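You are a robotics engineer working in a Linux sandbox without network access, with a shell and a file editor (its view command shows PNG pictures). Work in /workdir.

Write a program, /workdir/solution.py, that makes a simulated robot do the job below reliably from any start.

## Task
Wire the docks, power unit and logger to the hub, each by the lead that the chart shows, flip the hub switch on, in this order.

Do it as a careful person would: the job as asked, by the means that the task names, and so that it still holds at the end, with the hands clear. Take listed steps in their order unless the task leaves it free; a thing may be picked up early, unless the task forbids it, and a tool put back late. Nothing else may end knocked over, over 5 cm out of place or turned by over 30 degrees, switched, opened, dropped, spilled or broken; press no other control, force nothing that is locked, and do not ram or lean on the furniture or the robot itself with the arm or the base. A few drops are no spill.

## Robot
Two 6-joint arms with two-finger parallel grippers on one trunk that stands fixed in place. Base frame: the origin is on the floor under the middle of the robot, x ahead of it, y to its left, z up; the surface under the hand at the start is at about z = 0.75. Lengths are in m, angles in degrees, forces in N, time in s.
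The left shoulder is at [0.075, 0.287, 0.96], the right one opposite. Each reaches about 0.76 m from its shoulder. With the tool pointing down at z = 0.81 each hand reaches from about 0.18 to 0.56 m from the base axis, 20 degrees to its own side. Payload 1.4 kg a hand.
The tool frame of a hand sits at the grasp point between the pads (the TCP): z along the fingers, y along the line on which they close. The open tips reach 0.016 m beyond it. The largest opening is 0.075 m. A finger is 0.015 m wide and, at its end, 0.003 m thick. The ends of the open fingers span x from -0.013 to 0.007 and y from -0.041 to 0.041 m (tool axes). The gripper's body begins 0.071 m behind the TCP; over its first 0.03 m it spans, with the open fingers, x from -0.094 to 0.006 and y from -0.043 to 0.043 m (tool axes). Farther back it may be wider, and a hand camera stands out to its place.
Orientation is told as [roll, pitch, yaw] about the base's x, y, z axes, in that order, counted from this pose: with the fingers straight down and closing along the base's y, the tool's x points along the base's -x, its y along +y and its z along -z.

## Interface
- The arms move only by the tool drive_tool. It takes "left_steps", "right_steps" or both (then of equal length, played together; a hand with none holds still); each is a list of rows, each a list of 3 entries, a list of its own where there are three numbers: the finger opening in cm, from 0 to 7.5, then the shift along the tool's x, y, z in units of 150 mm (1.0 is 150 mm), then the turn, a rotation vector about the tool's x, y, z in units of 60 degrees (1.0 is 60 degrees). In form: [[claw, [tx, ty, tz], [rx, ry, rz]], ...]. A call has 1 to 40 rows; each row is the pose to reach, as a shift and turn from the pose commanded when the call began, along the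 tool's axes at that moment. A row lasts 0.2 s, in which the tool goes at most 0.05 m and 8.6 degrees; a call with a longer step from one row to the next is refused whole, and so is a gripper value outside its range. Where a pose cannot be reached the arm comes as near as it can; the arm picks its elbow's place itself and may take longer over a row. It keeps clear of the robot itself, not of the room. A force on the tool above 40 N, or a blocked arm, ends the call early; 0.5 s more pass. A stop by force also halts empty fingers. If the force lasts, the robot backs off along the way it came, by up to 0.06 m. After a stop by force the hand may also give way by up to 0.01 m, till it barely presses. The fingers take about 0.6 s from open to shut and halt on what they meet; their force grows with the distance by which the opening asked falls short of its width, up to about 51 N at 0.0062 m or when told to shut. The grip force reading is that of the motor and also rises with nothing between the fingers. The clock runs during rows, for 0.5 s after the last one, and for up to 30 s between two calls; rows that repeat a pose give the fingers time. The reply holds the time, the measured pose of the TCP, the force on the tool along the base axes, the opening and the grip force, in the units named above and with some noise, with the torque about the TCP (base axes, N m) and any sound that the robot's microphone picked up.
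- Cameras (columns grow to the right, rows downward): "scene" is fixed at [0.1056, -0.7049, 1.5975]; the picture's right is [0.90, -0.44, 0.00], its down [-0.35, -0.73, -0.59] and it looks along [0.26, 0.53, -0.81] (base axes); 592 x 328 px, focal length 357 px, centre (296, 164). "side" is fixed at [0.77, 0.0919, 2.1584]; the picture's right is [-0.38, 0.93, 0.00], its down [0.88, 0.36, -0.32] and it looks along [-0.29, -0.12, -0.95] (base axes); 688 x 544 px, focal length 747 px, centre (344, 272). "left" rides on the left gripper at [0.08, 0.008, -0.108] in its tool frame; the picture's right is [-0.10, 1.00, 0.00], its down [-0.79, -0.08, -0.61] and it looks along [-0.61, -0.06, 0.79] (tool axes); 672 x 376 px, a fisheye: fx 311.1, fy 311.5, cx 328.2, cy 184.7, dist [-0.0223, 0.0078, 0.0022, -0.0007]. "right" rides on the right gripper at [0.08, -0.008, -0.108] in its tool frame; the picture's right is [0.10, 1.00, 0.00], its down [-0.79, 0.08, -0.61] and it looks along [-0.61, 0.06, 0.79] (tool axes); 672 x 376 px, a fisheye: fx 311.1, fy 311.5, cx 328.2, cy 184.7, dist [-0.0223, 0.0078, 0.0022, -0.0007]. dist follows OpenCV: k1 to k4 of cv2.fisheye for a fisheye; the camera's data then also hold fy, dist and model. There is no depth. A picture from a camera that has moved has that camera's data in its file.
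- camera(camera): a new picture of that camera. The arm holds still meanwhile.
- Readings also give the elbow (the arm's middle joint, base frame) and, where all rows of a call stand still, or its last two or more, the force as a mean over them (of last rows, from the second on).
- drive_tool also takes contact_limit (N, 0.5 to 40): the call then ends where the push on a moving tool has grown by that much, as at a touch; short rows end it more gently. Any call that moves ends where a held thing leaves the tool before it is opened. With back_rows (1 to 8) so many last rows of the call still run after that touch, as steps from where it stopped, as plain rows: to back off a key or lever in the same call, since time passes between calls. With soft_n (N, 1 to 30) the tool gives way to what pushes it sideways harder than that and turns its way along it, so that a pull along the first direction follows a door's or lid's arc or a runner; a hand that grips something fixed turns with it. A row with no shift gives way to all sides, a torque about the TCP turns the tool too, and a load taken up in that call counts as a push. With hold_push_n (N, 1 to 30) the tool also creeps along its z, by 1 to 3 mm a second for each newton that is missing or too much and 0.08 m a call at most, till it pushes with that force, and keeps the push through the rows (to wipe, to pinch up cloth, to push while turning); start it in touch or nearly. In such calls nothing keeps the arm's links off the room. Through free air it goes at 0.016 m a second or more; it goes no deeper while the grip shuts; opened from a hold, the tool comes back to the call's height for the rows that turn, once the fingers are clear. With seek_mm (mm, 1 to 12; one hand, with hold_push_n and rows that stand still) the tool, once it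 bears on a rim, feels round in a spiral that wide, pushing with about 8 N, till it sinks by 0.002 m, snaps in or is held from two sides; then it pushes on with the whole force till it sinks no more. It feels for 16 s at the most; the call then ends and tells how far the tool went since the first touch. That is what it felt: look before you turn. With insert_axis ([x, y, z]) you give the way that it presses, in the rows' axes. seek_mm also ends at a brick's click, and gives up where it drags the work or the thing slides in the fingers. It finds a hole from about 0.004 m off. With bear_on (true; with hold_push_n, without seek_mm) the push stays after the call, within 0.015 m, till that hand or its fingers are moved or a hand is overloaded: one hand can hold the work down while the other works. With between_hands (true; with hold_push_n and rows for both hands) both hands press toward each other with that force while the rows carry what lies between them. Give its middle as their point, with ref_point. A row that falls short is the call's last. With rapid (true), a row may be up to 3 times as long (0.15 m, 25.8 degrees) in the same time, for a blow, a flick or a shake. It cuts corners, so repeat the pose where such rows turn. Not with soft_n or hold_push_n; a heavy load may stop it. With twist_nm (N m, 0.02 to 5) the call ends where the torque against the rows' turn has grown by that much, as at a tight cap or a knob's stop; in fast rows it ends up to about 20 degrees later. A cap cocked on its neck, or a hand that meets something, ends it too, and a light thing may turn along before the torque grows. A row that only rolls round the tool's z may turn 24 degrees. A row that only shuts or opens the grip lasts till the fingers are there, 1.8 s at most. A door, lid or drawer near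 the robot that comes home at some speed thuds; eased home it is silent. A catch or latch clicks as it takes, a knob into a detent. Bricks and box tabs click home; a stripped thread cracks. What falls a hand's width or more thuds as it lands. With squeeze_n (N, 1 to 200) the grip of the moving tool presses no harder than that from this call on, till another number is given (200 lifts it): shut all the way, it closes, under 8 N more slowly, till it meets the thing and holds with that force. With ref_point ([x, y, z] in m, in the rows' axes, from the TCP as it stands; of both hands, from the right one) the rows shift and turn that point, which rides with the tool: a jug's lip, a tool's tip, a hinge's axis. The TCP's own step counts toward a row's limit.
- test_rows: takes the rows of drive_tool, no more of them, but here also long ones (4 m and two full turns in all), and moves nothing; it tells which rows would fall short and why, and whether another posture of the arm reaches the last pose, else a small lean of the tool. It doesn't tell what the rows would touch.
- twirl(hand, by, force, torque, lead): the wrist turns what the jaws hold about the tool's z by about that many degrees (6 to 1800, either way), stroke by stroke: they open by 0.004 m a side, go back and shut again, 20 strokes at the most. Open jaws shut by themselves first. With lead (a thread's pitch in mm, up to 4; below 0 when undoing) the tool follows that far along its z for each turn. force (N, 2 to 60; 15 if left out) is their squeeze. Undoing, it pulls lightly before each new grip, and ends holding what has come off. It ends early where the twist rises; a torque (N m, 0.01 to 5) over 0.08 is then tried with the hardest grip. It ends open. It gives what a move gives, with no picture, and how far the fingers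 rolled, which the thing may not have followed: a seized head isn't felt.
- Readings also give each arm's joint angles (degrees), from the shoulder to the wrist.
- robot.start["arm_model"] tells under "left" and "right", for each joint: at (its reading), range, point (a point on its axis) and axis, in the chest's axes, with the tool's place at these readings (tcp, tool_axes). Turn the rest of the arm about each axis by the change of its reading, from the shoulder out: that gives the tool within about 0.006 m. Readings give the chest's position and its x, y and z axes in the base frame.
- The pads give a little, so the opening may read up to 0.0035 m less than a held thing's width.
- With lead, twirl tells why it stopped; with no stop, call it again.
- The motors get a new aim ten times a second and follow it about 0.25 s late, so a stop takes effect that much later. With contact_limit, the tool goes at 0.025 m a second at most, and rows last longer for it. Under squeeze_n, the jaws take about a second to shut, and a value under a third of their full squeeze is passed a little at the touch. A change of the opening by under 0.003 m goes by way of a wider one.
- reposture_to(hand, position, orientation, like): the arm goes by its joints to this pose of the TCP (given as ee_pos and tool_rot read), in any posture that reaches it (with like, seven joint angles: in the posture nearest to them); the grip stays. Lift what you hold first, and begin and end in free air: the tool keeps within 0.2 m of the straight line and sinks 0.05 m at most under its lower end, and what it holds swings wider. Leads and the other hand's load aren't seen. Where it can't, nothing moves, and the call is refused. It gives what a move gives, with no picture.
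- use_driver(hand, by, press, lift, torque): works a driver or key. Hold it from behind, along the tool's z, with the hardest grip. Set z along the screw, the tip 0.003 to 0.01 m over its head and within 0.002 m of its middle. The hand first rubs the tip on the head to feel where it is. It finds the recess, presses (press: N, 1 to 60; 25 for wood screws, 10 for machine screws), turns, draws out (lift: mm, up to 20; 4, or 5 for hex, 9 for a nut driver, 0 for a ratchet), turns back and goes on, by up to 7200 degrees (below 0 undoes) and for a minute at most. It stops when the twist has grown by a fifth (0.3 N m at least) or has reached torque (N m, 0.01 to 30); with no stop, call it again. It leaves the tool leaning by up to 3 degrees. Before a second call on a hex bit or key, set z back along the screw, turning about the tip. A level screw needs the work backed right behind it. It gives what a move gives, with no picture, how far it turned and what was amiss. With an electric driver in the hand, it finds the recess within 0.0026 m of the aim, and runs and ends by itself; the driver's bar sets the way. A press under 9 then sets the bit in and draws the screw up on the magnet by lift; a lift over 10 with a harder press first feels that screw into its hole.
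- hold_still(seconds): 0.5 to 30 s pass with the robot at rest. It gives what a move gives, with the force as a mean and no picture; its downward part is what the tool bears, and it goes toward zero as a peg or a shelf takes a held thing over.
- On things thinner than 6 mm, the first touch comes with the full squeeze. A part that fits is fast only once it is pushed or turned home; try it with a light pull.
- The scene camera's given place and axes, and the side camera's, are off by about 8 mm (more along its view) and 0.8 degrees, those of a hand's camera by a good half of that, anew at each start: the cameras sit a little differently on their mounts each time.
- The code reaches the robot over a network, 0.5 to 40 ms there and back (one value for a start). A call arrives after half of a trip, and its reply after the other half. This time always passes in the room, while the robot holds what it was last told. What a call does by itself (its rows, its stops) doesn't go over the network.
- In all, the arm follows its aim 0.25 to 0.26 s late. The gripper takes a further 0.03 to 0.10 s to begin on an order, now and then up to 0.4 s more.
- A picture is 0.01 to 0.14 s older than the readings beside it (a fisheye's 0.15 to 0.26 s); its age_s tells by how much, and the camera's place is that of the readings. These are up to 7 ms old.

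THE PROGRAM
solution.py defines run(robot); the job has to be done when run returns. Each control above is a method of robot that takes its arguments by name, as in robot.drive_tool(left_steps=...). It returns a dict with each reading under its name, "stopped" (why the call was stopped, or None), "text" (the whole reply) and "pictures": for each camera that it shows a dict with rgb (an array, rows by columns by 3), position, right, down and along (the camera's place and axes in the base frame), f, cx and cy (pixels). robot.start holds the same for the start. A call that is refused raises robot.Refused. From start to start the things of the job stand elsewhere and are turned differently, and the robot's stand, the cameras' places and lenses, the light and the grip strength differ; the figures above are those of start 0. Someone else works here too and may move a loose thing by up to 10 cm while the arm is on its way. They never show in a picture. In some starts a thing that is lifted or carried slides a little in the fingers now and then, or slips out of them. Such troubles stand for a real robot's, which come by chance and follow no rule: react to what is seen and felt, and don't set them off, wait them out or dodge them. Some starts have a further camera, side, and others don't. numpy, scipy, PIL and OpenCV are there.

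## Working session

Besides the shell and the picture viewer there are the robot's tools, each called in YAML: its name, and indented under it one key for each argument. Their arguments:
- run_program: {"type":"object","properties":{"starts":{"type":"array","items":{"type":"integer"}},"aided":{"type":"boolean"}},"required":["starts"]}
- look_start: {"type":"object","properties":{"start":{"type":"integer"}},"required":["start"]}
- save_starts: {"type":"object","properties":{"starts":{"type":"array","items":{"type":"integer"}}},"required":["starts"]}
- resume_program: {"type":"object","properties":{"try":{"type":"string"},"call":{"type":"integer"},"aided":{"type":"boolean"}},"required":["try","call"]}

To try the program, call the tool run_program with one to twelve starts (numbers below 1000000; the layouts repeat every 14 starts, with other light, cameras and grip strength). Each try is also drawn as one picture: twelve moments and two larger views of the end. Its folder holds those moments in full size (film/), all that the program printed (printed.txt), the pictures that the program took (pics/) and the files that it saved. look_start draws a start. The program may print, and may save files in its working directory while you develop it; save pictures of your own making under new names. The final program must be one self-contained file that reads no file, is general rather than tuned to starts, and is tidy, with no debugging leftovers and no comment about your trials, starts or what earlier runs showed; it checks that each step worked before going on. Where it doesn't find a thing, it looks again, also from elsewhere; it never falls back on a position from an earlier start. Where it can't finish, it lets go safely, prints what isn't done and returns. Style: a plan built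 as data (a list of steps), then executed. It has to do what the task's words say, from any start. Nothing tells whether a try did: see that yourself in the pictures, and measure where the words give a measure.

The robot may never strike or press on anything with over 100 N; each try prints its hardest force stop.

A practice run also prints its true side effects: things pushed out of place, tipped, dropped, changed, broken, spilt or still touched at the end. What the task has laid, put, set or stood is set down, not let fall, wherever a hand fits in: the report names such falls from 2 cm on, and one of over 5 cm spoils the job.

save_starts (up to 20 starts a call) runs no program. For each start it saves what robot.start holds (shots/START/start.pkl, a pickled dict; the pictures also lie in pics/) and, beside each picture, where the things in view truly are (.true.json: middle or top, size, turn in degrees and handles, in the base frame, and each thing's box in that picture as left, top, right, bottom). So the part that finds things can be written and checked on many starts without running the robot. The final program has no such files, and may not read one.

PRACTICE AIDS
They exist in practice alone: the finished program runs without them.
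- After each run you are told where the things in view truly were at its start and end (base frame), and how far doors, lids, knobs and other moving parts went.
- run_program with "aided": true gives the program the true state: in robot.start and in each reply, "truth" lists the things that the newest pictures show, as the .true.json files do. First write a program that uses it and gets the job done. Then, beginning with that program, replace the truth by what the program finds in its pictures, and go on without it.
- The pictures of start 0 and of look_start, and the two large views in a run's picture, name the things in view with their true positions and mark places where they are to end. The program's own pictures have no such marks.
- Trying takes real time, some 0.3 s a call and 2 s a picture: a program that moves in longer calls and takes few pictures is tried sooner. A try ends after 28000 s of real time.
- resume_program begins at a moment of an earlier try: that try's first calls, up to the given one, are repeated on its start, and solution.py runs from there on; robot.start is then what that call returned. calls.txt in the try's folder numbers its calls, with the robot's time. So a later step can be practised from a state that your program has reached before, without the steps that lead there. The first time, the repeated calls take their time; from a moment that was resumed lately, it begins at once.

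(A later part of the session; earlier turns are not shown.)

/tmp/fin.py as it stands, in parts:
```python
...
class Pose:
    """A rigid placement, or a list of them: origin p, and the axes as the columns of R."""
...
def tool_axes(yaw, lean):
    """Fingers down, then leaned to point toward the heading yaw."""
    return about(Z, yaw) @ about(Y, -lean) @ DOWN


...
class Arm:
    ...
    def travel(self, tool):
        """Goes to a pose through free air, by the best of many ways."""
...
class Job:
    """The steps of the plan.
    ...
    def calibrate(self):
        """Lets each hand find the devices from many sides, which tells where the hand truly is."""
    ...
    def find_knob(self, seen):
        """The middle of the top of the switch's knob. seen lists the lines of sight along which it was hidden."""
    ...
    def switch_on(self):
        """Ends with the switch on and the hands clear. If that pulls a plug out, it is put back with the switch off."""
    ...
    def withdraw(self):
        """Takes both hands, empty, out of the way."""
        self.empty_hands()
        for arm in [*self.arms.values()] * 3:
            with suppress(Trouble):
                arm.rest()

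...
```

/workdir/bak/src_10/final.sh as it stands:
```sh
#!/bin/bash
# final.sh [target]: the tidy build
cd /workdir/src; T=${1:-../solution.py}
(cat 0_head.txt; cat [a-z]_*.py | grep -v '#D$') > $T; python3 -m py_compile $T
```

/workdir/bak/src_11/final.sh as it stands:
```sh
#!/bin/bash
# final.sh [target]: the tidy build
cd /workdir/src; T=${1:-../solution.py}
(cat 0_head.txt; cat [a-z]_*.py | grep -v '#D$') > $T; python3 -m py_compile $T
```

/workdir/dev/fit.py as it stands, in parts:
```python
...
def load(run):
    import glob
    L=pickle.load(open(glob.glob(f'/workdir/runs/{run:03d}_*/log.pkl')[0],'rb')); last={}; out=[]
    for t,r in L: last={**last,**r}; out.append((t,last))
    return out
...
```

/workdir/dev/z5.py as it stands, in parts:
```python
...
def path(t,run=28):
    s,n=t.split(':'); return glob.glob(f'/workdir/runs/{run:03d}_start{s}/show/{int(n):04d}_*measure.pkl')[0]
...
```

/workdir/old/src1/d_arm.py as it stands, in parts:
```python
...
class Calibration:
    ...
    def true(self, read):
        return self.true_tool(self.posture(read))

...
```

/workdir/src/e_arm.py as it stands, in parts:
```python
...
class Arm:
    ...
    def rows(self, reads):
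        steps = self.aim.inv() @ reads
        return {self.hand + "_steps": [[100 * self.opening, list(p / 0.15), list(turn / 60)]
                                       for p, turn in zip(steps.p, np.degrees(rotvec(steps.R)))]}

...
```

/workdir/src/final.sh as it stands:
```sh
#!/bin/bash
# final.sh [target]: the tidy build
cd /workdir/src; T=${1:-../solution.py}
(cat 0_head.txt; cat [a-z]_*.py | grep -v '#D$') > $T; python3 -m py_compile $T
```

run_program:
  starts: [100,101,102,103,104,105,106]

```text
start 100: the program ran to its end; ended at 1447 s after 1279 calls; force stops 0; side effects: none; picture: runs/041_start100/film.png
truly, at the start (base frame, m): red lead middle [0.317, 0.222, 0.752]; red plug middle [0.365, 0.065, 0.754], turned -163.0 degrees; red plug middle [0.27, 0.378, 0.754], turned 14.0 degrees; yellow lead middle [0.251, -0.175, 0.752]; yellow plug middle [0.265, -0.011, 0.754], turned -5.0 degrees; yellow plug middle [0.238, -0.339, 0.754], turned 175.0 degrees; green lead middle [0.306, 0.115, 0.753]; green plug middle [0.312, -0.05, 0.754], turned -178.0 degrees; green plug middle [0.31, 0.279, 0.755], turned -3.0 degrees; blue lead middle [0.33, -0.307, 0.752]; blue plug middle [0.336, -0.142, 0.754], turned -2.0 degrees; blue plug middle [0.323, -0.471, 0.754], turned 178.0 degrees; black lead middle [0.428, 0.124, 0.753]; black plug middle [0.405, -0.039, 0.755], turned 172.0 degrees; black plug middle [0.452, 0.288, 0.755], turned -8.0 degrees; white lead middle [0.417, -0.269, 0.753]
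truly, at the end (base frame, m): red lead middle [0.536, 0.045, 0.87]; red plug middle [0.488, 0.011, 0.791], turned 179.0 degrees; red plug middle [0.562, 0.109, 0.793], turned 180.0 degrees; yellow lead middle [0.537, 0.039, 0.812]; yellow plug middle [0.488, -0.023, 0.791], turned 0.0 degrees; yellow plug middle [0.563, 0.01, 0.792], turned 1.0 degrees; green lead middle [0.519, -0.057, 0.878]; green plug middle [0.488, -0.057, 0.791], turned -180.0 degrees; green plug middle [0.563, -0.09, 0.792], turned 179.0 degrees; blue lead middle [0.54, -0.128, 0.874]; blue plug middle [0.488, -0.091, 0.791], turned 178.0 degrees; blue plug middle [0.563, -0.19, 0.792], turned -180.0 degrees; black lead middle [0.493, 0.14, 0.867]; black plug middle [0.488, 0.045, 0.791], turned 165.0 degrees; black plug middle [0.509, 0.235, 0.791], turned -12.0 degrees; white lead middle [0.511, -0.203, 0.855]
truly, parts that move: hub switch slides from 0 (shut) to 14 (open) mm: 0 at the start, 0 to 0 on the way, 0 at the end
Plugged the yellow lead into '2'.
Plugged the yellow lead into 'yellow dock'.
Plugged the green lead into '3'.
Plugged the green lead into 'green dock'.
Plugged the red lead into '1'.
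Plugged the red lead into 'red dock'.
Plugged the blue lead into '4'.
Plugged the blue lead into 'blue dock'.
Plugged the black lead into 'POWER'.
Plugged the black lead into 'power unit'.
Plugged the white lead into 'logger'.
Setback: the fingers are 11.0 mm apart, which does not fit the plug.
Plugged the white lead into 'DATA'.
All six leads snapped in at both ends, and the switch is on.

start 101: the program ran to its end; ended at 1606 s after 1347 calls; force stops 0; side effects: none; picture: runs/041_start101/film.png
truly, at the start (base frame, m): red lead middle [0.354, 0.172, 0.752]; red plug middle [0.367, 0.008, 0.754], turned -175.0 degrees; red plug middle [0.34, 0.335, 0.754], turned 5.0 degrees; yellow lead middle [0.245, -0.224, 0.752]; yellow plug middle [0.236, -0.059, 0.754], turned 3.0 degrees; yellow plug middle [0.255, -0.388, 0.754], turned -177.0 degrees; green lead middle [0.319, 0.243, 0.752]; green plug middle [0.339, 0.08, 0.754], turned -166.0 degrees; green plug middle [0.316, 0.406, 0.754], turned 0.0 degrees; blue lead middle [0.319, -0.28, 0.752]; blue plug middle [0.336, -0.116, 0.754], turned -6.0 degrees; blue plug middle [0.301, -0.443, 0.754], turned 174.0 degrees; black lead middle [0.288, 0.192, 0.753]; black plug middle [0.303, 0.027, 0.755], turned -174.0 degrees; black plug middle [0.274, 0.356, 0.755], turned 7.0 degrees; white lead middle [0.409, -0.264, 0.753]
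truly, at the end (base frame, m): red lead middle [0.533, 0.055, 0.814]; red plug middle [0.488, 0.011, 0.791], turned 179.0 degrees; red plug middle [0.563, 0.11, 0.792], turned -179.0 degrees; yellow lead middle [0.536, 0.02, 0.81]; yellow plug middle [0.488, -0.024, 0.791], turned -1.0 degrees; yellow plug middle [0.563, 0.011, 0.792], turned 179.0 degrees; green lead middle [0.525, -0.099, 0.821]; green plug middle [0.488, -0.057, 0.791], turned -1.0 degrees; green plug middle [0.563, -0.09, 0.792], turned 178.0 degrees; blue lead middle [0.519, -0.115, 0.864]; blue plug middle [0.488, -0.091, 0.792], turned 179.0 degrees; blue plug middle [0.563, -0.19, 0.792], turned -180.0 degrees; black lead middle [0.494, 0.141, 0.866]; black plug middle [0.487, 0.045, 0.792], turned 165.0 degrees; black plug middle [0.509, 0.235, 0.791], turned 31.0 degrees; white lead middle [0.483, -0.221, 0.861]
Plugged the yellow lead into '2'.
Setback: there is no room on the plug for the other hand.
Plugged the yellow lead into 'yellow dock'.
Setback: the green plug is no longer where it was.
Plugged the green lead into '3'.
Plugged the green lead into 'green dock'.
Plugged the red lead into '1'.
Setback: there is no room on the plug for the other hand.
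Plugged the red lead into 'red dock'.
Setback: the left arm cannot go there: the arm would meet the robot's body.
Plugged the blue lead into '4'.
Plugged the blue lead into 'blue dock'.
Plugged the black lead into 'POWER'.
Plugged the black lead into 'power unit'.
Plugged the white lead into 'DATA'.
Plugged the white lead into 'logger'.
All six leads snapped in at both ends, and the switch is on.

start 102: the program ran to its end; ended at 1553 s after 1353 calls; force stops 0; side effects: none; picture: runs/041_start102/film.png
truly, at the start (base frame, m): red lead middle [0.416, 0.067, 0.754]; red plug middle [0.354, -0.085, 0.754], turned 160.0 degrees; red plug middle [0.467, 0.222, 0.754], turned -15.0 degrees; yellow lead middle [0.383, -0.378, 0.752]; yellow plug middle [0.382, -0.213, 0.754], turned 1.0 degrees; yellow plug middle [0.385, -0.542, 0.754], turned -179.0 degrees; green lead middle [0.29, 0.105, 0.752]; green plug middle [0.292, -0.06, 0.754], turned -180.0 degrees; green plug middle [0.29, 0.269, 0.754], turned 0.0 degrees; blue lead middle [0.291, -0.241, 0.752]; blue plug middle [0.251, -0.081, 0.754], turned 14.0 degrees; blue plug middle [0.329, -0.4, 0.754], turned -166.0 degrees; black lead middle [0.427, 0.167, 0.753]; black plug middle [0.441, 0.003, 0.755], turned -174.0 degrees; black plug middle [0.429, 0.332, 0.755], turned -4.0 degrees; white lead middle [0.445, -0.36, 0.753]
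truly, at the end (base frame, m): red lead middle [0.54, -0.007, 0.873]; red plug middle [0.488, -0.039, 0.791], turned 2.0 degrees; red plug middle [0.563, 0.06, 0.792], turned 3.0 degrees; yellow lead middle [0.531, -0.1, 0.839]; yellow plug middle [0.488, -0.073, 0.791], turned 2.0 degrees; yellow plug middle [0.563, -0.04, 0.792], turned 3.0 degrees; green lead middle [0.489, -0.128, 0.853]; green plug middle [0.488, -0.107, 0.791], turned -179.0 degrees; green plug middle [0.564, -0.14, 0.792], turned -1.0 degrees; blue lead middle [0.526, -0.175, 0.87]; blue plug middle [0.487, -0.141, 0.792], turned -1.0 degrees; blue plug middle [0.563, -0.24, 0.792], turned -3.0 degrees; black lead middle [0.504, 0.085, 0.864]; black plug middle [0.487, -0.005, 0.791], turned 14.0 degrees; black plug middle [0.51, 0.185, 0.791], turned 31.0 degrees; white lead middle [0.52, -0.26, 0.851]
Plugged the yellow lead into '2'.
Plugged the yellow lead into 'yellow dock'.
Plugged the green lead into '3'.
Plugged the green lead into 'green dock'.
Plugged the red lead into '1'.
Plugged the red lead into 'red dock'.
Plugged the blue lead into '4'.
Setback: the fingers are 0.0 mm apart, which does not fit the plug.
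Plugged the blue lead into 'blue dock'.
Setback: there is no room on the plug for the other hand.
Plugged the black lead into 'POWER'.
Plugged the black lead into 'power unit'.
Plugged the white lead into 'logger'.
Setback: the fingers are 10.8 mm apart, which does not fit the plug.
Plugged the white lead into 'DATA'.
All six leads snapped in at both ends, and the switch is on.

start 103: the program ran to its end; ended at 1382 s after 1214 calls; force stops 0; side effects: none; picture: runs/041_start103/film.png
truly, at the start (base frame, m): red lead middle [0.376, 0.118, 0.752]; red plug middle [0.377, -0.047, 0.754], turned -180.0 degrees; red plug middle [0.375, 0.282, 0.754], turned 0.0 degrees; yellow lead middle [0.269, -0.348, 0.757]; yellow plug middle [0.298, -0.185, 0.755], turned -9.0 degrees; yellow plug middle [0.246, -0.51, 0.754], turned 171.0 degrees; green lead middle [0.312, 0.112, 0.752]; green plug middle [0.32, -0.053, 0.754], turned -177.0 degrees; green plug middle [0.305, 0.276, 0.754], turned 3.0 degrees; blue lead middle [0.277, -0.234, 0.752]; blue plug middle [0.286, -0.07, 0.754], turned -3.0 degrees; blue plug middle [0.266, -0.398, 0.754], turned 177.0 degrees; black lead middle [0.402, 0.026, 0.753]; black plug middle [0.376, -0.137, 0.755], turned 171.0 degrees; black plug middle [0.429, 0.189, 0.755], turned -9.0 degrees; white lead middle [0.41, -0.383, 0.753]
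truly, at the end (base frame, m): red lead middle [0.553, -0.056, 0.864]; red plug middle [0.488, -0.089, 0.791], turned 1.0 degrees; red plug middle [0.563, 0.011, 0.792], turned 0.0 degrees; yellow lead middle [0.531, -0.149, 0.851]; yellow plug middle [0.488, -0.123, 0.791], turned 2.0 degrees; yellow plug middle [0.564, -0.09, 0.793], turned 2.0 degrees; green lead middle [0.519, -0.213, 0.831]; green plug middle [0.488, -0.157, 0.791], turned -179.0 degrees; green plug middle [0.564, -0.19, 0.793], turned 2.0 degrees; blue lead middle [0.496, -0.219, 0.854]; blue plug middle [0.488, -0.191, 0.791], turned 2.0 degrees; blue plug middle [0.563, -0.29, 0.792], turned -179.0 degrees; black lead middle [0.521, 0.042, 0.85]; black plug middle [0.488, -0.055, 0.792], turned 75.0 degrees; black plug middle [0.509, 0.135, 0.791], turned 119.0 degrees; white lead middle [0.513, -0.31, 0.857]
Plugged the yellow lead into '2'.
Plugged the yellow lead into 'yellow dock'.
Plugged the green lead into '3'.
Plugged the green lead into 'green dock'.
Plugged the red lead into '1'.
Plugged the red lead into 'red dock'.
Plugged the blue lead into '4'.
Setback: the fingers are 2.0 mm apart, which does not fit the plug.
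Plugged the blue lead into 'blue dock'.
Plugged the black lead into 'POWER'.
Plugged the black lead into 'power unit'.
Setback: there is no room on the plug for the other hand.
Plugged the white lead into 'DATA'.
Plugged the white lead into 'logger'.
All six leads snapped in at both ends, and the switch is on.

start 104: the program ran to its end; ended at 2474 s after 2272 calls; force stops 2, the hardest at 53 N; side effects: none; picture: runs/041_start104/film.png
truly, at the start (base frame, m): red lead middle [0.312, 0.044, 0.752]; red plug middle [0.32, -0.119, 0.754], turned -173.0 degrees; red plug middle [0.309, 0.208, 0.754], turned 2.0 degrees; yellow lead middle [0.337, -0.246, 0.754]; yellow plug middle [0.396, -0.093, 0.754], turned -19.0 degrees; yellow plug middle [0.29, -0.402, 0.754], turned 168.0 degrees; green lead middle [0.339, 0.122, 0.752]; green plug middle [0.344, -0.042, 0.754], turned -172.0 degrees; green plug middle [0.352, 0.285, 0.754], turned -6.0 degrees; blue lead middle [0.321, -0.346, 0.752]; blue plug middle [0.305, -0.182, 0.754], turned 10.0 degrees; blue plug middle [0.314, -0.51, 0.754], turned 171.0 degrees; black lead middle [0.47, 0.065, 0.753]; black plug middle [0.469, -0.101, 0.755], turned 179.0 degrees; black plug middle [0.472, 0.23, 0.755], turned -1.0 degrees; white lead middle [0.467, -0.403, 0.753]
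truly, at the end (base frame, m): red lead middle [0.608, -0.053, 0.821]; red plug middle [0.538, -0.088, 0.791], turned 178.0 degrees; red plug middle [0.613, 0.011, 0.793], turned -177.0 degrees; yellow lead middle [0.569, -0.126, 0.838]; yellow plug middle [0.537, -0.122, 0.792], turned 1.0 degrees; yellow plug middle [0.614, -0.09, 0.794], turned 1.0 degrees; green lead middle [0.589, -0.123, 0.837]; green plug middle [0.537, -0.156, 0.791], turned -180.0 degrees; green plug middle [0.614, -0.189, 0.793], turned 177.0 degrees; blue lead middle [0.617, -0.219, 0.82]; blue plug middle [0.538, -0.19, 0.791], turned 180.0 degrees; blue plug middle [0.611, -0.29, 0.793], turned 177.0 degrees; black lead middle [0.548, 0.046, 0.865]; black plug middle [0.538, -0.054, 0.791], turned 180.0 degrees; white lead middle [0.565, -0.317, 0.832]; white plug middle [0.536, -0.225, 0.79], turned 0.0 degrees
Plugged the yellow lead into '2'.
Plugged the yellow lead into 'yellow dock'.
Plugged the green lead into '3'.
Plugged the green lead into 'green dock'.
Plugged the red lead into '1'.
Plugged the red lead into 'red dock'.
Plugged the blue lead into '4'.
Setback: the fingers are 0.0 mm apart, which does not fit the plug.
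Setback: stopped in row 8 (right hand): the force on the tool passed its limit at 40 N (the readings are from after the stop); the commanded pose is now the measured one.
Setback: stopped in row 7 (right hand): the force on the tool passed its limit at 53 N (the readings are from after the stop); the commanded pose is now the measured one.
Setback: the blue lead's USB-C plug was not found.
The socket '4' is empty again.
Plugged the blue lead into '4'.
Setback: the fingers are 13.9 mm apart, which does not fit the plug.
Setback: something holds the hand back.
Setback: something holds the hand back.
Setback: the blue lead's USB-C plug was not found.
The socket '4' is empty again.
Plugged the blue lead into '4'.
Setback: something holds the hand back.
Setback: something holds the hand back.
Setback: something holds the hand back.
Setback: the blue lead's USB-C plug was not found.
The socket '4' is empty again.
Plugged the blue lead into '4'.
Plugged the blue lead into 'blue dock'.
Plugged the black lead into 'POWER'.
Plugged the black lead into 'power unit'.
Setback: there is no room on the plug for the other hand.
Setback: the white plug did not go into 'DATA'.
Setback: the white plug did not go into 'DATA'.
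Setback: the white plug did not go into 'DATA'.
Setback: the left arm has no free way.
Plugged the white lead into 'DATA'.
Setback: stopped in row 17 (right hand): the arm was blocked; the commanded pose is now the measured one.
Setback: the right arm has no free way.
Setback: the right arm has no free way.
Setback: the right arm has no free way.
Setback: the right arm has no free way.
Setback: the right arm has no free way.
Setback: the right arm has no free way.
Setback: the right arm has no free way.
Setback: the right arm has no free way.
Setback: the right arm has no free way.
Setback: the right arm has no free way.
Setback: the right arm has no free way.
Setback: the right arm has no free way.
Setback: the right arm has no free way.
Setback: the right arm has no free way.
Stopped: the right arm has no free way. Not done: wire white, switch_on
Sockets still empty: logger

start 105: the program ran to its end; ended at 1515 s after 1330 calls; force stops 0; side effects: none; picture: runs/041_start105/film.png
truly, at the start (base frame, m): red lead middle [0.452, 0.1, 0.752]; red plug middle [0.41, -0.059, 0.754], turned 166.0 degrees; red plug middle [0.491, 0.259, 0.754], turned -14.0 degrees; yellow lead middle [0.46, -0.307, 0.753]; yellow plug middle [0.45, -0.142, 0.754], turned 9.0 degrees; yellow plug middle [0.503, -0.466, 0.754], turned -171.0 degrees; green lead middle [0.313, 0.02, 0.752]; green plug middle [0.289, -0.143, 0.754], turned 171.0 degrees; green plug middle [0.338, 0.182, 0.754], turned -9.0 degrees; blue lead middle [0.348, -0.313, 0.752]; blue plug middle [0.361, -0.149, 0.754], turned -5.0 degrees; blue plug middle [0.334, -0.477, 0.754], turned 175.0 degrees; black lead middle [0.437, 0.107, 0.754]; black plug middle [0.474, -0.054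, 0.755], turned -169.0 degrees; black plug middle [0.407, 0.269, 0.755], turned 9.0 degrees; white lead middle [0.463, -0.415, 0.753]
truly, at the end (base frame, m): red lead middle [0.592, -0.054, 0.867]; red plug middle [0.537, -0.089, 0.791], turned -179.0 degrees; red plug middle [0.612, 0.011, 0.792], turned 177.0 degrees; yellow lead middle [0.54, -0.091, 0.809]; yellow plug middle [0.539, -0.123, 0.793], turned 1.0 degrees; yellow plug middle [0.606, -0.087, 0.795], turned -178.0 degrees; green lead middle [0.569, -0.133, 0.84]; green plug middle [0.538, -0.156, 0.791], turned 178.0 degrees; green plug middle [0.614, -0.189, 0.793], turned 177.0 degrees; blue lead middle [0.614, -0.209, 0.826]; blue plug middle [0.538, -0.191, 0.791], turned 179.0 degrees; blue plug middle [0.613, -0.29, 0.792], turned 177.0 degrees; black lead middle [0.558, 0.037, 0.864]; black plug middle [0.538, -0.054, 0.791], turned 72.0 degrees; black plug middle [0.558, 0.136, 0.791], turned 118.0 degrees; white lead middle [0.576, -0.313, 0.809]
Plugged the yellow lead into '2'.
Plugged the yellow lead into 'yellow dock'.
Plugged the green lead into '3'.
Plugged the green lead into 'green dock'.
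Setback: the red plug has turned in the fingers.
Setback: the fingers are 0.0 mm apart, which does not fit the plug.
Plugged the red lead into '1'.
Plugged the red lead into 'red dock'.
Plugged the blue lead into '4'.
Plugged the blue lead into 'blue dock'.
Plugged the black lead into 'power unit'.
Setback: the black plug is no longer where it was.
Plugged the black lead into 'POWER'.
Plugged the white lead into 'DATA'.
Plugged the white lead into 'logger'.
All six leads snapped in at both ends, and the switch is on.

start 106: the program ran to its end; ended at 1499 s after 1294 calls; force stops 0; side effects: none; picture: runs/041_start106/film.png
truly, at the start (base frame, m): red lead middle [0.29, 0.063, 0.752]; red plug middle [0.308, -0.1, 0.754], turned -173.0 degrees; red plug middle [0.271, 0.226, 0.754], turned 6.0 degrees; yellow lead middle [0.236, -0.393, 0.752]; yellow plug middle [0.272, -0.232, 0.754], turned -12.0 degrees; yellow plug middle [0.202, -0.553, 0.754], turned 168.0 degrees; green lead middle [0.333, 0.218, 0.752]; green plug middle [0.387, 0.063, 0.754], turned -161.0 degrees; green plug middle [0.281, 0.373, 0.754], turned 19.0 degrees; blue lead middle [0.209, -0.232, 0.753]; blue plug middle [0.177, -0.071, 0.754], turned 11.0 degrees; blue plug middle [0.241, -0.393, 0.755], turned -168.0 degrees; black lead middle [0.261, 0.131, 0.753]; black plug middle [0.282, -0.033, 0.755], turned -175.0 degrees; black plug middle [0.234, 0.294, 0.755], turned 10.0 degrees; white lead middle [0.325, -0.333, 0.753]
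truly, at the end (base frame, m): red lead middle [0.4, 0.014, 0.828]; red plug middle [0.388, -0.039, 0.791], turned 180.0 degrees; red plug middle [0.463, 0.06, 0.792], turned 179.0 degrees; yellow lead middle [0.438, -0.098, 0.838]; yellow plug middle [0.388, -0.072, 0.791], turned 0.0 degrees; yellow plug middle [0.463, -0.04, 0.792], turned 3.0 degrees; green lead middle [0.436, -0.168, 0.811]; green plug middle [0.388, -0.106, 0.791], turned -179.0 degrees; green plug middle [0.465, -0.14, 0.793], turned -178.0 degrees; blue lead middle [0.433, -0.191, 0.877]; blue plug middle [0.387, -0.141, 0.791], turned 179.0 degrees; blue plug middle [0.464, -0.24, 0.792], turned -178.0 degrees; black lead middle [0.432, 0.086, 0.843]; black plug middle [0.388, -0.005, 0.791], turned 149.0 degrees; black plug middle [0.41, 0.185, 0.791], turned -150.0 degrees; white lead middle [0.404, -0.275, 0.864]
truly, parts that move: hub switch slides from 0 (shut) to 14 (open) mm: 0 at the start, 0 to 0 on the way, 0 at the end
Plugged the yellow lead into '2'.
Setback: the left arm has no free way.
Plugged the yellow lead into 'yellow dock'.
Plugged the green lead into '3'.
Setback: there is no room on the plug for the other hand.
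Plugged the green lead into 'green dock'.
Plugged the red lead into '1'.
Plugged the red lead into 'red dock'.
Setback: the blue plug lies where no hand can take it.
Setback: the blue plug lies where no hand can take it.
Plugged the blue lead into 'blue dock'.
Plugged the blue lead into '4'.
Plugged the black lead into 'POWER'.
Plugged the black lead into 'power unit'.
Plugged the white lead into 'DATA'.
Plugged the white lead into 'logger'.
All six leads snapped in at both ends, and the switch is on.
```

```bash
cd /workdir/runs; ls 041_start100; ls 041_start100/film; ls 041_start100/pics | tail -12; tail -45 041_start100/calls.txt; ls 041_start106/pics | tail -8; ls 041_start101/pics | tail -8; grep -l "hub switch" */printed.txt | head; grep -rl "switch" ../shots/*/pics/*.true.json | head -30
```

```text
calls.txt
film
film.png
pics
printed.txt
solution.py
00_0s.png
01_44s.png
02_92s.png
03_129s.png
04_204s.png
05_324s.png
06_503s.png
07_663s.png
08_819s.png
09_958s.png
10_1179s.png
11_1447s.png
941_right.json
941_right.png
967_right.json
967_right.png
970_right.json
970_right.png
973_right.json
973_right.png
995_right.json
995_right.png
996_left.json
996_left.png
1235 1403.4 s test_rows
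1236 1405.5 s drive_tool
1237 1405.5 s test_rows
1238 1406.6 s drive_tool
1239 1407.8 s drive_tool
1240 1407.8 s test_rows
1241 1409.1 s drive_tool
1242 1409.1 s test_rows
1243 1410.5 s drive_tool
1244 1410.7 s test_rows
1245 1412.6 s drive_tool
1246 1412.7 s camera
1247 1413.0 s test_rows
1248 1413.9 s drive_tool
1249 1414.1 s test_rows
1250 1418.2 s drive_tool
1251 1418.4 s test_rows
1252 1421.3 s drive_tool
1253 1421.4 s test_rows
1254 1423.9 s drive_tool
1255 1423.9 s test_rows
1256 1426.0 s drive_tool
1257 1426.1 s test_rows
1258 1428.2 s drive_tool
1259 1428.2 s test_rows
1260 1430.3 s drive_tool
1261 1430.4 s test_rows
1262 1432.3 s drive_tool
1263 1433.4 s drive_tool
1264 1433.4 s test_rows
1265 1435.6 s drive_tool
1266 1435.6 s test_rows
1267 1436.9 s drive_tool
1268 1438.0 s drive_tool
1269 1438.0 s test_rows
1270 1439.0 s drive_tool
1271 1439.0 s test_rows
1272 1440.3 s drive_tool
1273 1440.5 s test_rows
1274 1442.7 s drive_tool
1275 1442.7 s camera
1276 1442.9 s test_rows
1277 1444.0 s drive_tool
1278 1444.2 s test_rows
1279 1446.7 s drive_tool
973_right.json
973_right.png
974_left.json
974_left.png
988_right.json
988_right.png
989_left.json
989_left.png
988_left.json
988_left.png
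991_left.json
991_left.png
996_left.json
996_left.png
999_left.json
999_left.png
```

View /workdir/runs/041_start100/film.png

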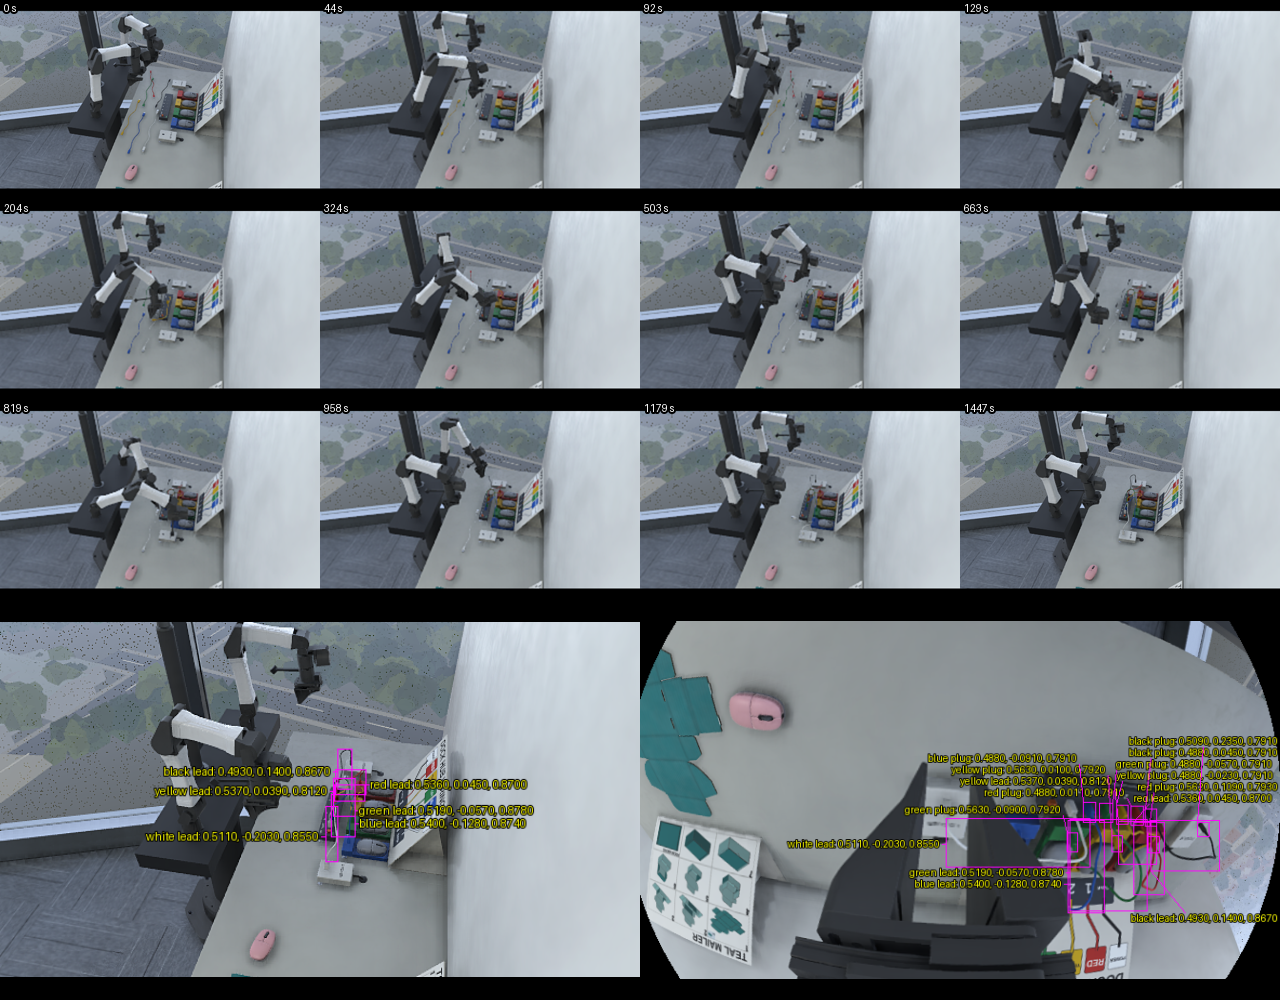

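```bash
cd /workdir/dev; cat > sw.py <<'EOF'
import sys,glob,os,cv2,numpy as np
# the last two pictures of each try, cropped round the orange knob
run=sys.argv[1]; rows=[]
for s in sys.argv[2:]:
    fs=sorted(glob.glob(f'/workdir/runs/{run}_start{s}/pics/*.png'),key=lambda f:int(os.path.basename(f).split('_')[0]))[-2:]
    ims=[]
    for f in fs:
        im=cv2.imread(f); c=im[20:200,228:428]
        c=cv2.resize(c,None,fx=2,fy=2,interpolation=cv2.INTER_CUBIC); cv2.putText(c,f'{s} {os.path.basename(f)}',(3,14),0,0.5,(0,255,255),1); ims.append(c)
    rows.append(np.hstack(ims))
while len(rows)%2: rows.append(rows[0]*0)
cv2.imwrite('/workdir/view/a.png',np.vstack([np.hstack(rows[i:i+2]) for i in range(0,len(rows),2)]))
EOF
python3 sw.py 041 100 106 101 102 103 105
```

```text
(no output)
```

View /workdir/view/a.png

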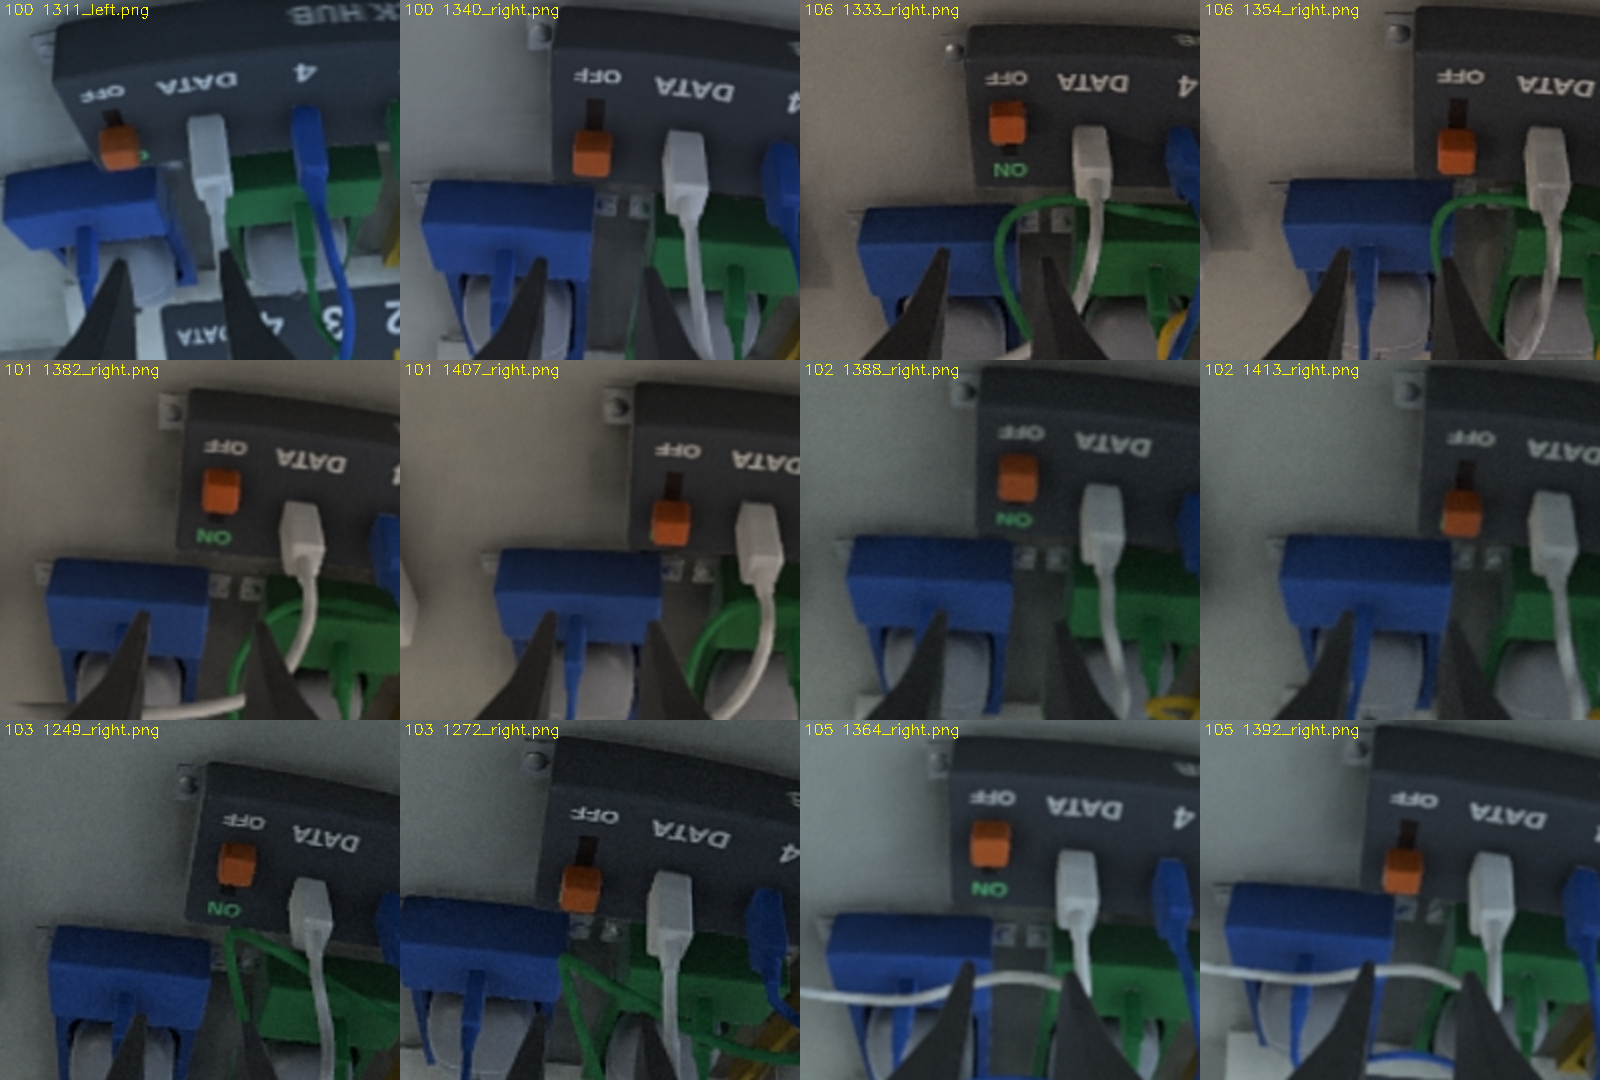

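```bash
cd /workdir; src/final.sh /tmp/fin.py; cat /tmp/fin.py > solution.py; cat >> solution.py <<'EOF'


def run(robot):
    def tell(tag, reply):
        t = reply.get("truth")
        items = t if isinstance(t, list) else [t]
        print(tag, [i for i in items if "switch" in str(i).lower()][:2] and str([i for i in items if "switch" in str(i).lower()])[:500])
    tell("start", robot.start)
    job = Job(robot)
    call = job.rig.call
    def logged(name, **a):
        r = call(name, **a)
        if name == "camera" and "switch" in str(r.get("truth")).lower():
            tell(f"{r['clock']} {a}", r)
        return r
    job.rig.call = logged
    job.calibrate()
    job.switch_on()
    print("switched")
    robot.hold_still(seconds=20)
    print(job.find_knob([]))
    job.withdraw()
EOF
```

```text
(no output)
```

run_program:
  starts: [100,106]
  aided: true

```text
start 100: the program ran to its end; ended at 128 s after 90 calls; force stops 0; side effects: none; picture: runs/042_start100/film.png
truly, at the start (base frame, m): red lead middle [0.317, 0.222, 0.752]; red plug middle [0.365, 0.065, 0.754], turned -163.0 degrees; red plug middle [0.27, 0.378, 0.754], turned 14.0 degrees; yellow lead middle [0.251, -0.175, 0.752]; yellow plug middle [0.265, -0.011, 0.754], turned -5.0 degrees; yellow plug middle [0.238, -0.339, 0.754], turned 175.0 degrees; green lead middle [0.306, 0.115, 0.753]; green plug middle [0.312, -0.05, 0.754], turned -178.0 degrees; green plug middle [0.31, 0.279, 0.755], turned -3.0 degrees; blue lead middle [0.33, -0.307, 0.752]; blue plug middle [0.336, -0.142, 0.754], turned -2.0 degrees; blue plug middle [0.323, -0.471, 0.754], turned 178.0 degrees; black lead middle [0.428, 0.124, 0.753]; black plug middle [0.405, -0.039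, 0.755], turned 172.0 degrees; black plug middle [0.452, 0.288, 0.755], turned -8.0 degrees; white lead middle [0.417, -0.269, 0.753]
truly, at the end (base frame, m): red lead middle [0.317, 0.222, 0.752]; red plug middle [0.365, 0.065, 0.754], turned -163.0 degrees; red plug middle [0.27, 0.378, 0.754], turned 14.0 degrees; yellow lead middle [0.251, -0.175, 0.752]; yellow plug middle [0.265, -0.011, 0.754], turned -5.0 degrees; yellow plug middle [0.238, -0.339, 0.754], turned 175.0 degrees; green lead middle [0.306, 0.115, 0.753]; green plug middle [0.312, -0.05, 0.754], turned -178.0 degrees; green plug middle [0.31, 0.279, 0.755], turned -3.0 degrees; blue lead middle [0.33, -0.307, 0.752]; blue plug middle [0.336, -0.142, 0.754], turned -2.0 degrees; blue plug middle [0.323, -0.471, 0.754], turned 178.0 degrees; black lead middle [0.428, 0.124, 0.753]; black plug middle [0.405, -0.039, 0.755], turned 172.0 degrees; black plug middle [0.452, 0.288, 0.755], turned -8.0 degrees; white lead middle [0.417, -0.269, 0.753]
start []
switched
[ 0.    -0.116  0.041]

start 106: the program ran to its end; ended at 129 s after 94 calls; force stops 0; side effects: none; picture: runs/042_start106/film.png
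truly, at the start (base frame, m): red lead middle [0.29, 0.063, 0.752]; red plug middle [0.308, -0.1, 0.754], turned -173.0 degrees; red plug middle [0.271, 0.226, 0.754], turned 6.0 degrees; yellow lead middle [0.236, -0.393, 0.752]; yellow plug middle [0.272, -0.232, 0.754], turned -12.0 degrees; yellow plug middle [0.202, -0.553, 0.754], turned 168.0 degrees; green lead middle [0.333, 0.218, 0.752]; green plug middle [0.387, 0.063, 0.754], turned -161.0 degrees; green plug middle [0.281, 0.373, 0.754], turned 19.0 degrees; blue lead middle [0.209, -0.232, 0.753]; blue plug middle [0.177, -0.071, 0.754], turned 11.0 degrees; blue plug middle [0.241, -0.393, 0.755], turned -168.0 degrees; black lead middle [0.261, 0.131, 0.753]; black plug middle [0.282, -0.033, 0.755], turned -175.0 degrees; black plug middle [0.234, 0.294, 0.755], turned 10.0 degrees; white lead middle [0.325, -0.333, 0.753]
truly, at the end (base frame, m): red lead middle [0.29, 0.063, 0.752]; red plug middle [0.308, -0.1, 0.754], turned -173.0 degrees; red plug middle [0.271, 0.226, 0.754], turned 6.0 degrees; yellow lead middle [0.236, -0.393, 0.752]; yellow plug middle [0.272, -0.232, 0.754], turned -12.0 degrees; yellow plug middle [0.202, -0.553, 0.754], turned 168.0 degrees; green lead middle [0.333, 0.218, 0.752]; green plug middle [0.387, 0.063, 0.754], turned -161.0 degrees; green plug middle [0.281, 0.373, 0.754], turned 19.0 degrees; blue lead middle [0.209, -0.232, 0.753]; blue plug middle [0.177, -0.071, 0.754], turned 11.0 degrees; blue plug middle [0.241, -0.393, 0.755], turned -168.0 degrees; black lead middle [0.261, 0.131, 0.753]; black plug middle [0.282, -0.033, 0.755], turned -175.0 degrees; black plug middle [0.234, 0.294, 0.755], turned 10.0 degrees; white lead middle [0.325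, -0.333, 0.753]
start []
switched
[ 0.    -0.116  0.041]
```

```bash
cd /workdir; cat /tmp/fin.py > solution.py; cat >> solution.py <<'EOF'


def run(robot):
    job = Job(robot)
    call = job.rig.call
    seen = [None]
    def logged(name, **a):
        r = call(name, **a)
        t = r.get("truth") or []
        if name == "camera":
            other = [i for i in t if not any(w in str(i.get("name")) for w in ("lead", "plug"))]
            print(r["clock"], a["camera"], len(t), str(other)[:400])
        return r
    job.calibrate()
    job.rig.call = logged
    def hide():
        for hand, y in (("right", -0.13), ("left", 0.1)):
            arm = job.arms[hand]
            with suppress(Trouble):
                arm.travel(Pose([-0.13, y, 0.07], tool_axes(0, 25)))
        for cam in robot.start["pictures"]:
            job.rig.call("camera", camera=cam)
        for _ in range(3):
            robot.hold_still(seconds=30)
    job.switch_on()
    print("switched")
    hide()
    job.find_knob([])
    for cam in robot.start["pictures"]:
        job.rig.call("camera", camera=cam)
    robot.hold_still(seconds=30)
    hide()
EOF
```

```text
(no output)
```

run_program:
  starts: [100,106]
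  aided: true

```text
start 100: the program crashed; ended at 81 s after 65 calls; force stops 0; side effects: none; picture: runs/043_start100/film.png
truly, at the start (base frame, m): red lead middle [0.317, 0.222, 0.752]; red plug middle [0.365, 0.065, 0.754], turned -163.0 degrees; red plug middle [0.27, 0.378, 0.754], turned 14.0 degrees; yellow lead middle [0.251, -0.175, 0.752]; yellow plug middle [0.265, -0.011, 0.754], turned -5.0 degrees; yellow plug middle [0.238, -0.339, 0.754], turned 175.0 degrees; green lead middle [0.306, 0.115, 0.753]; green plug middle [0.312, -0.05, 0.754], turned -178.0 degrees; green plug middle [0.31, 0.279, 0.755], turned -3.0 degrees; blue lead middle [0.33, -0.307, 0.752]; blue plug middle [0.336, -0.142, 0.754], turned -2.0 degrees; blue plug middle [0.323, -0.471, 0.754], turned 178.0 degrees; black lead middle [0.428, 0.124, 0.753]; black plug middle [0.405, -0.039, 0.755], turned 172.0 degrees; black plug middle [0.452, 0.288, 0.755], turned -8.0 degrees; white lead middle [0.417, -0.269, 0.753]
truly, at the end (base frame, m): red lead middle [0.317, 0.222, 0.752]; red plug middle [0.365, 0.065, 0.754], turned -163.0 degrees; red plug middle [0.27, 0.378, 0.754], turned 14.0 degrees; yellow lead middle [0.251, -0.175, 0.752]; yellow plug middle [0.265, -0.011, 0.754], turned -5.0 degrees; yellow plug middle [0.238, -0.339, 0.754], turned 175.0 degrees; green lead middle [0.306, 0.115, 0.753]; green plug middle [0.312, -0.05, 0.754], turned -178.0 degrees; green plug middle [0.31, 0.279, 0.755], turned -3.0 degrees; blue lead middle [0.33, -0.307, 0.752]; blue plug middle [0.336, -0.142, 0.754], turned -2.0 degrees; blue plug middle [0.323, -0.471, 0.754], turned 178.0 degrees; black lead middle [0.428, 0.124, 0.753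]; black plug middle [0.405, -0.039, 0.755], turned 172.0 degrees; black plug middle [0.452, 0.288, 0.755], turned -8.0 degrees; white lead middle [0.417, -0.269, 0.753]
Traceback (most recent call last):
  File "solution.py", line 2350, in run
    job.switch_on()
    ~~~~~~~~~~~~~^^
  File "solution.py", line 2279, in switch_on
    self.set_switch(KNOB_ON)
    ~~~~~~~~~~~~~~~^^^^^^^^^
  File "solution.py", line 2264, in set_switch
    knob = self.find_knob(seen)
  File "solution.py", line 2227, in find_knob
    picture = self.look_at(target, 0.2, lambda sights: 4 * sights @ [0.5, 0, -0.85] - 3 * staleness(sights, seen))
  File "solution.py", line 1666, in look_at
    return arm.look()
           ~~~~~~~~^^
  File "solution.py", line 1180, in look
    picture = Picture(self.rig.call("camera", camera=self.hand)["pictures"][self.hand])
                      ~~~~~~~~~~~~~^^^^^^^^^^^^^^^^^^^^^^^^^^^^
  File "solution.py", line 2337, in logged
    print(r["clock"], a["camera"], len(t), str(other)[:400])
          ~^^^^^^^^^
KeyError: 'clock'

start 106: the program crashed; ended at 81 s after 65 calls; force stops 0; side effects: none; picture: runs/043_start106/film.png
truly, at the start (base frame, m): red lead middle [0.29, 0.063, 0.752]; red plug middle [0.308, -0.1, 0.754], turned -173.0 degrees; red plug middle [0.271, 0.226, 0.754], turned 6.0 degrees; yellow lead middle [0.236, -0.393, 0.752]; yellow plug middle [0.272, -0.232, 0.754], turned -12.0 degrees; yellow plug middle [0.202, -0.553, 0.754], turned 168.0 degrees; green lead middle [0.333, 0.218, 0.752]; green plug middle [0.387, 0.063, 0.754], turned -161.0 degrees; green plug middle [0.281, 0.373, 0.754], turned 19.0 degrees; blue lead middle [0.209, -0.232, 0.753]; blue plug middle [0.177, -0.071, 0.754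], turned 11.0 degrees; blue plug middle [0.241, -0.393, 0.755], turned -168.0 degrees; black lead middle [0.261, 0.131, 0.753]; black plug middle [0.282, -0.033, 0.755], turned -175.0 degrees; black plug middle [0.234, 0.294, 0.755], turned 10.0 degrees; white lead middle [0.325, -0.333, 0.753]
truly, at the end (base frame, m): red lead middle [0.29, 0.063, 0.752]; red plug middle [0.308, -0.1, 0.754], turned -173.0 degrees; red plug middle [0.271, 0.226, 0.754], turned 6.0 degrees; yellow lead middle [0.236, -0.393, 0.752]; yellow plug middle [0.272, -0.232, 0.754], turned -12.0 degrees; yellow plug middle [0.202, -0.553, 0.754], turned 168.0 degrees; green lead middle [0.333, 0.218, 0.752]; green plug middle [0.387, 0.063, 0.754], turned -161.0 degrees; green plug middle [0.281, 0.373, 0.754], turned 19.0 degrees; blue lead middle [0.209, -0.232, 0.753]; blue plug middle [0.177, -0.071, 0.754], turned 11.0 degrees; blue plug middle [0.241, -0.393, 0.755], turned -168.0 degrees; black lead middle [0.261, 0.131, 0.753]; black plug middle [0.282, -0.033, 0.755], turned -175.0 degrees; black plug middle [0.234, 0.294, 0.755], turned 10.0 degrees; white lead middle [0.325, -0.333, 0.753]
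Traceback (most recent call last):
  File "solution.py", line 2350, in run
    job.switch_on()
    ~~~~~~~~~~~~~^^
  File "solution.py", line 2279, in switch_on
    self.set_switch(KNOB_ON)
    ~~~~~~~~~~~~~~~^^^^^^^^^
  File "solution.py", line 2264, in set_switch
    knob = self.find_knob(seen)
  File "solution.py", line 2227, in find_knob
    picture = self.look_at(target, 0.2, lambda sights: 4 * sights @ [0.5, 0, -0.85] - 3 * staleness(sights, seen))
  File "solution.py", line 1666, in look_at
    return arm.look()
           ~~~~~~~~^^
  File "solution.py", line 1180, in look
    picture = Picture(self.rig.call("camera", camera=self.hand)["pictures"][self.hand])
                      ~~~~~~~~~~~~~^^^^^^^^^^^^^^^^^^^^^^^^^^^^
  File "solution.py", line 2337, in logged
    print(r["clock"], a["camera"], len(t), str(other)[:400])
          ~^^^^^^^^^
KeyError: 'clock'
```

```bash
cd /workdir; sed -i 's/print(r\["clock"\], a\["camera"\]/print(a["camera"]/' solution.py; python3 - <<'EOF'
import json,glob,collections
c=collections.Counter(); n=collections.Counter()
for f in glob.glob('/workdir/shots/*/pics/*.true.json'):
    d=json.load(open(f)); d=d if isinstance(d,list) else list(d.values())[0]
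    n[len(d)]+=1
    for i in d: c[i.get('name') if isinstance(i,dict) else i]+=1
print(n); print(c)
EOF
```

```text
Traceback (most recent call last):
  File "<stdin>", line 5, in <module>
TypeError: object of type 'float' has no len()
```

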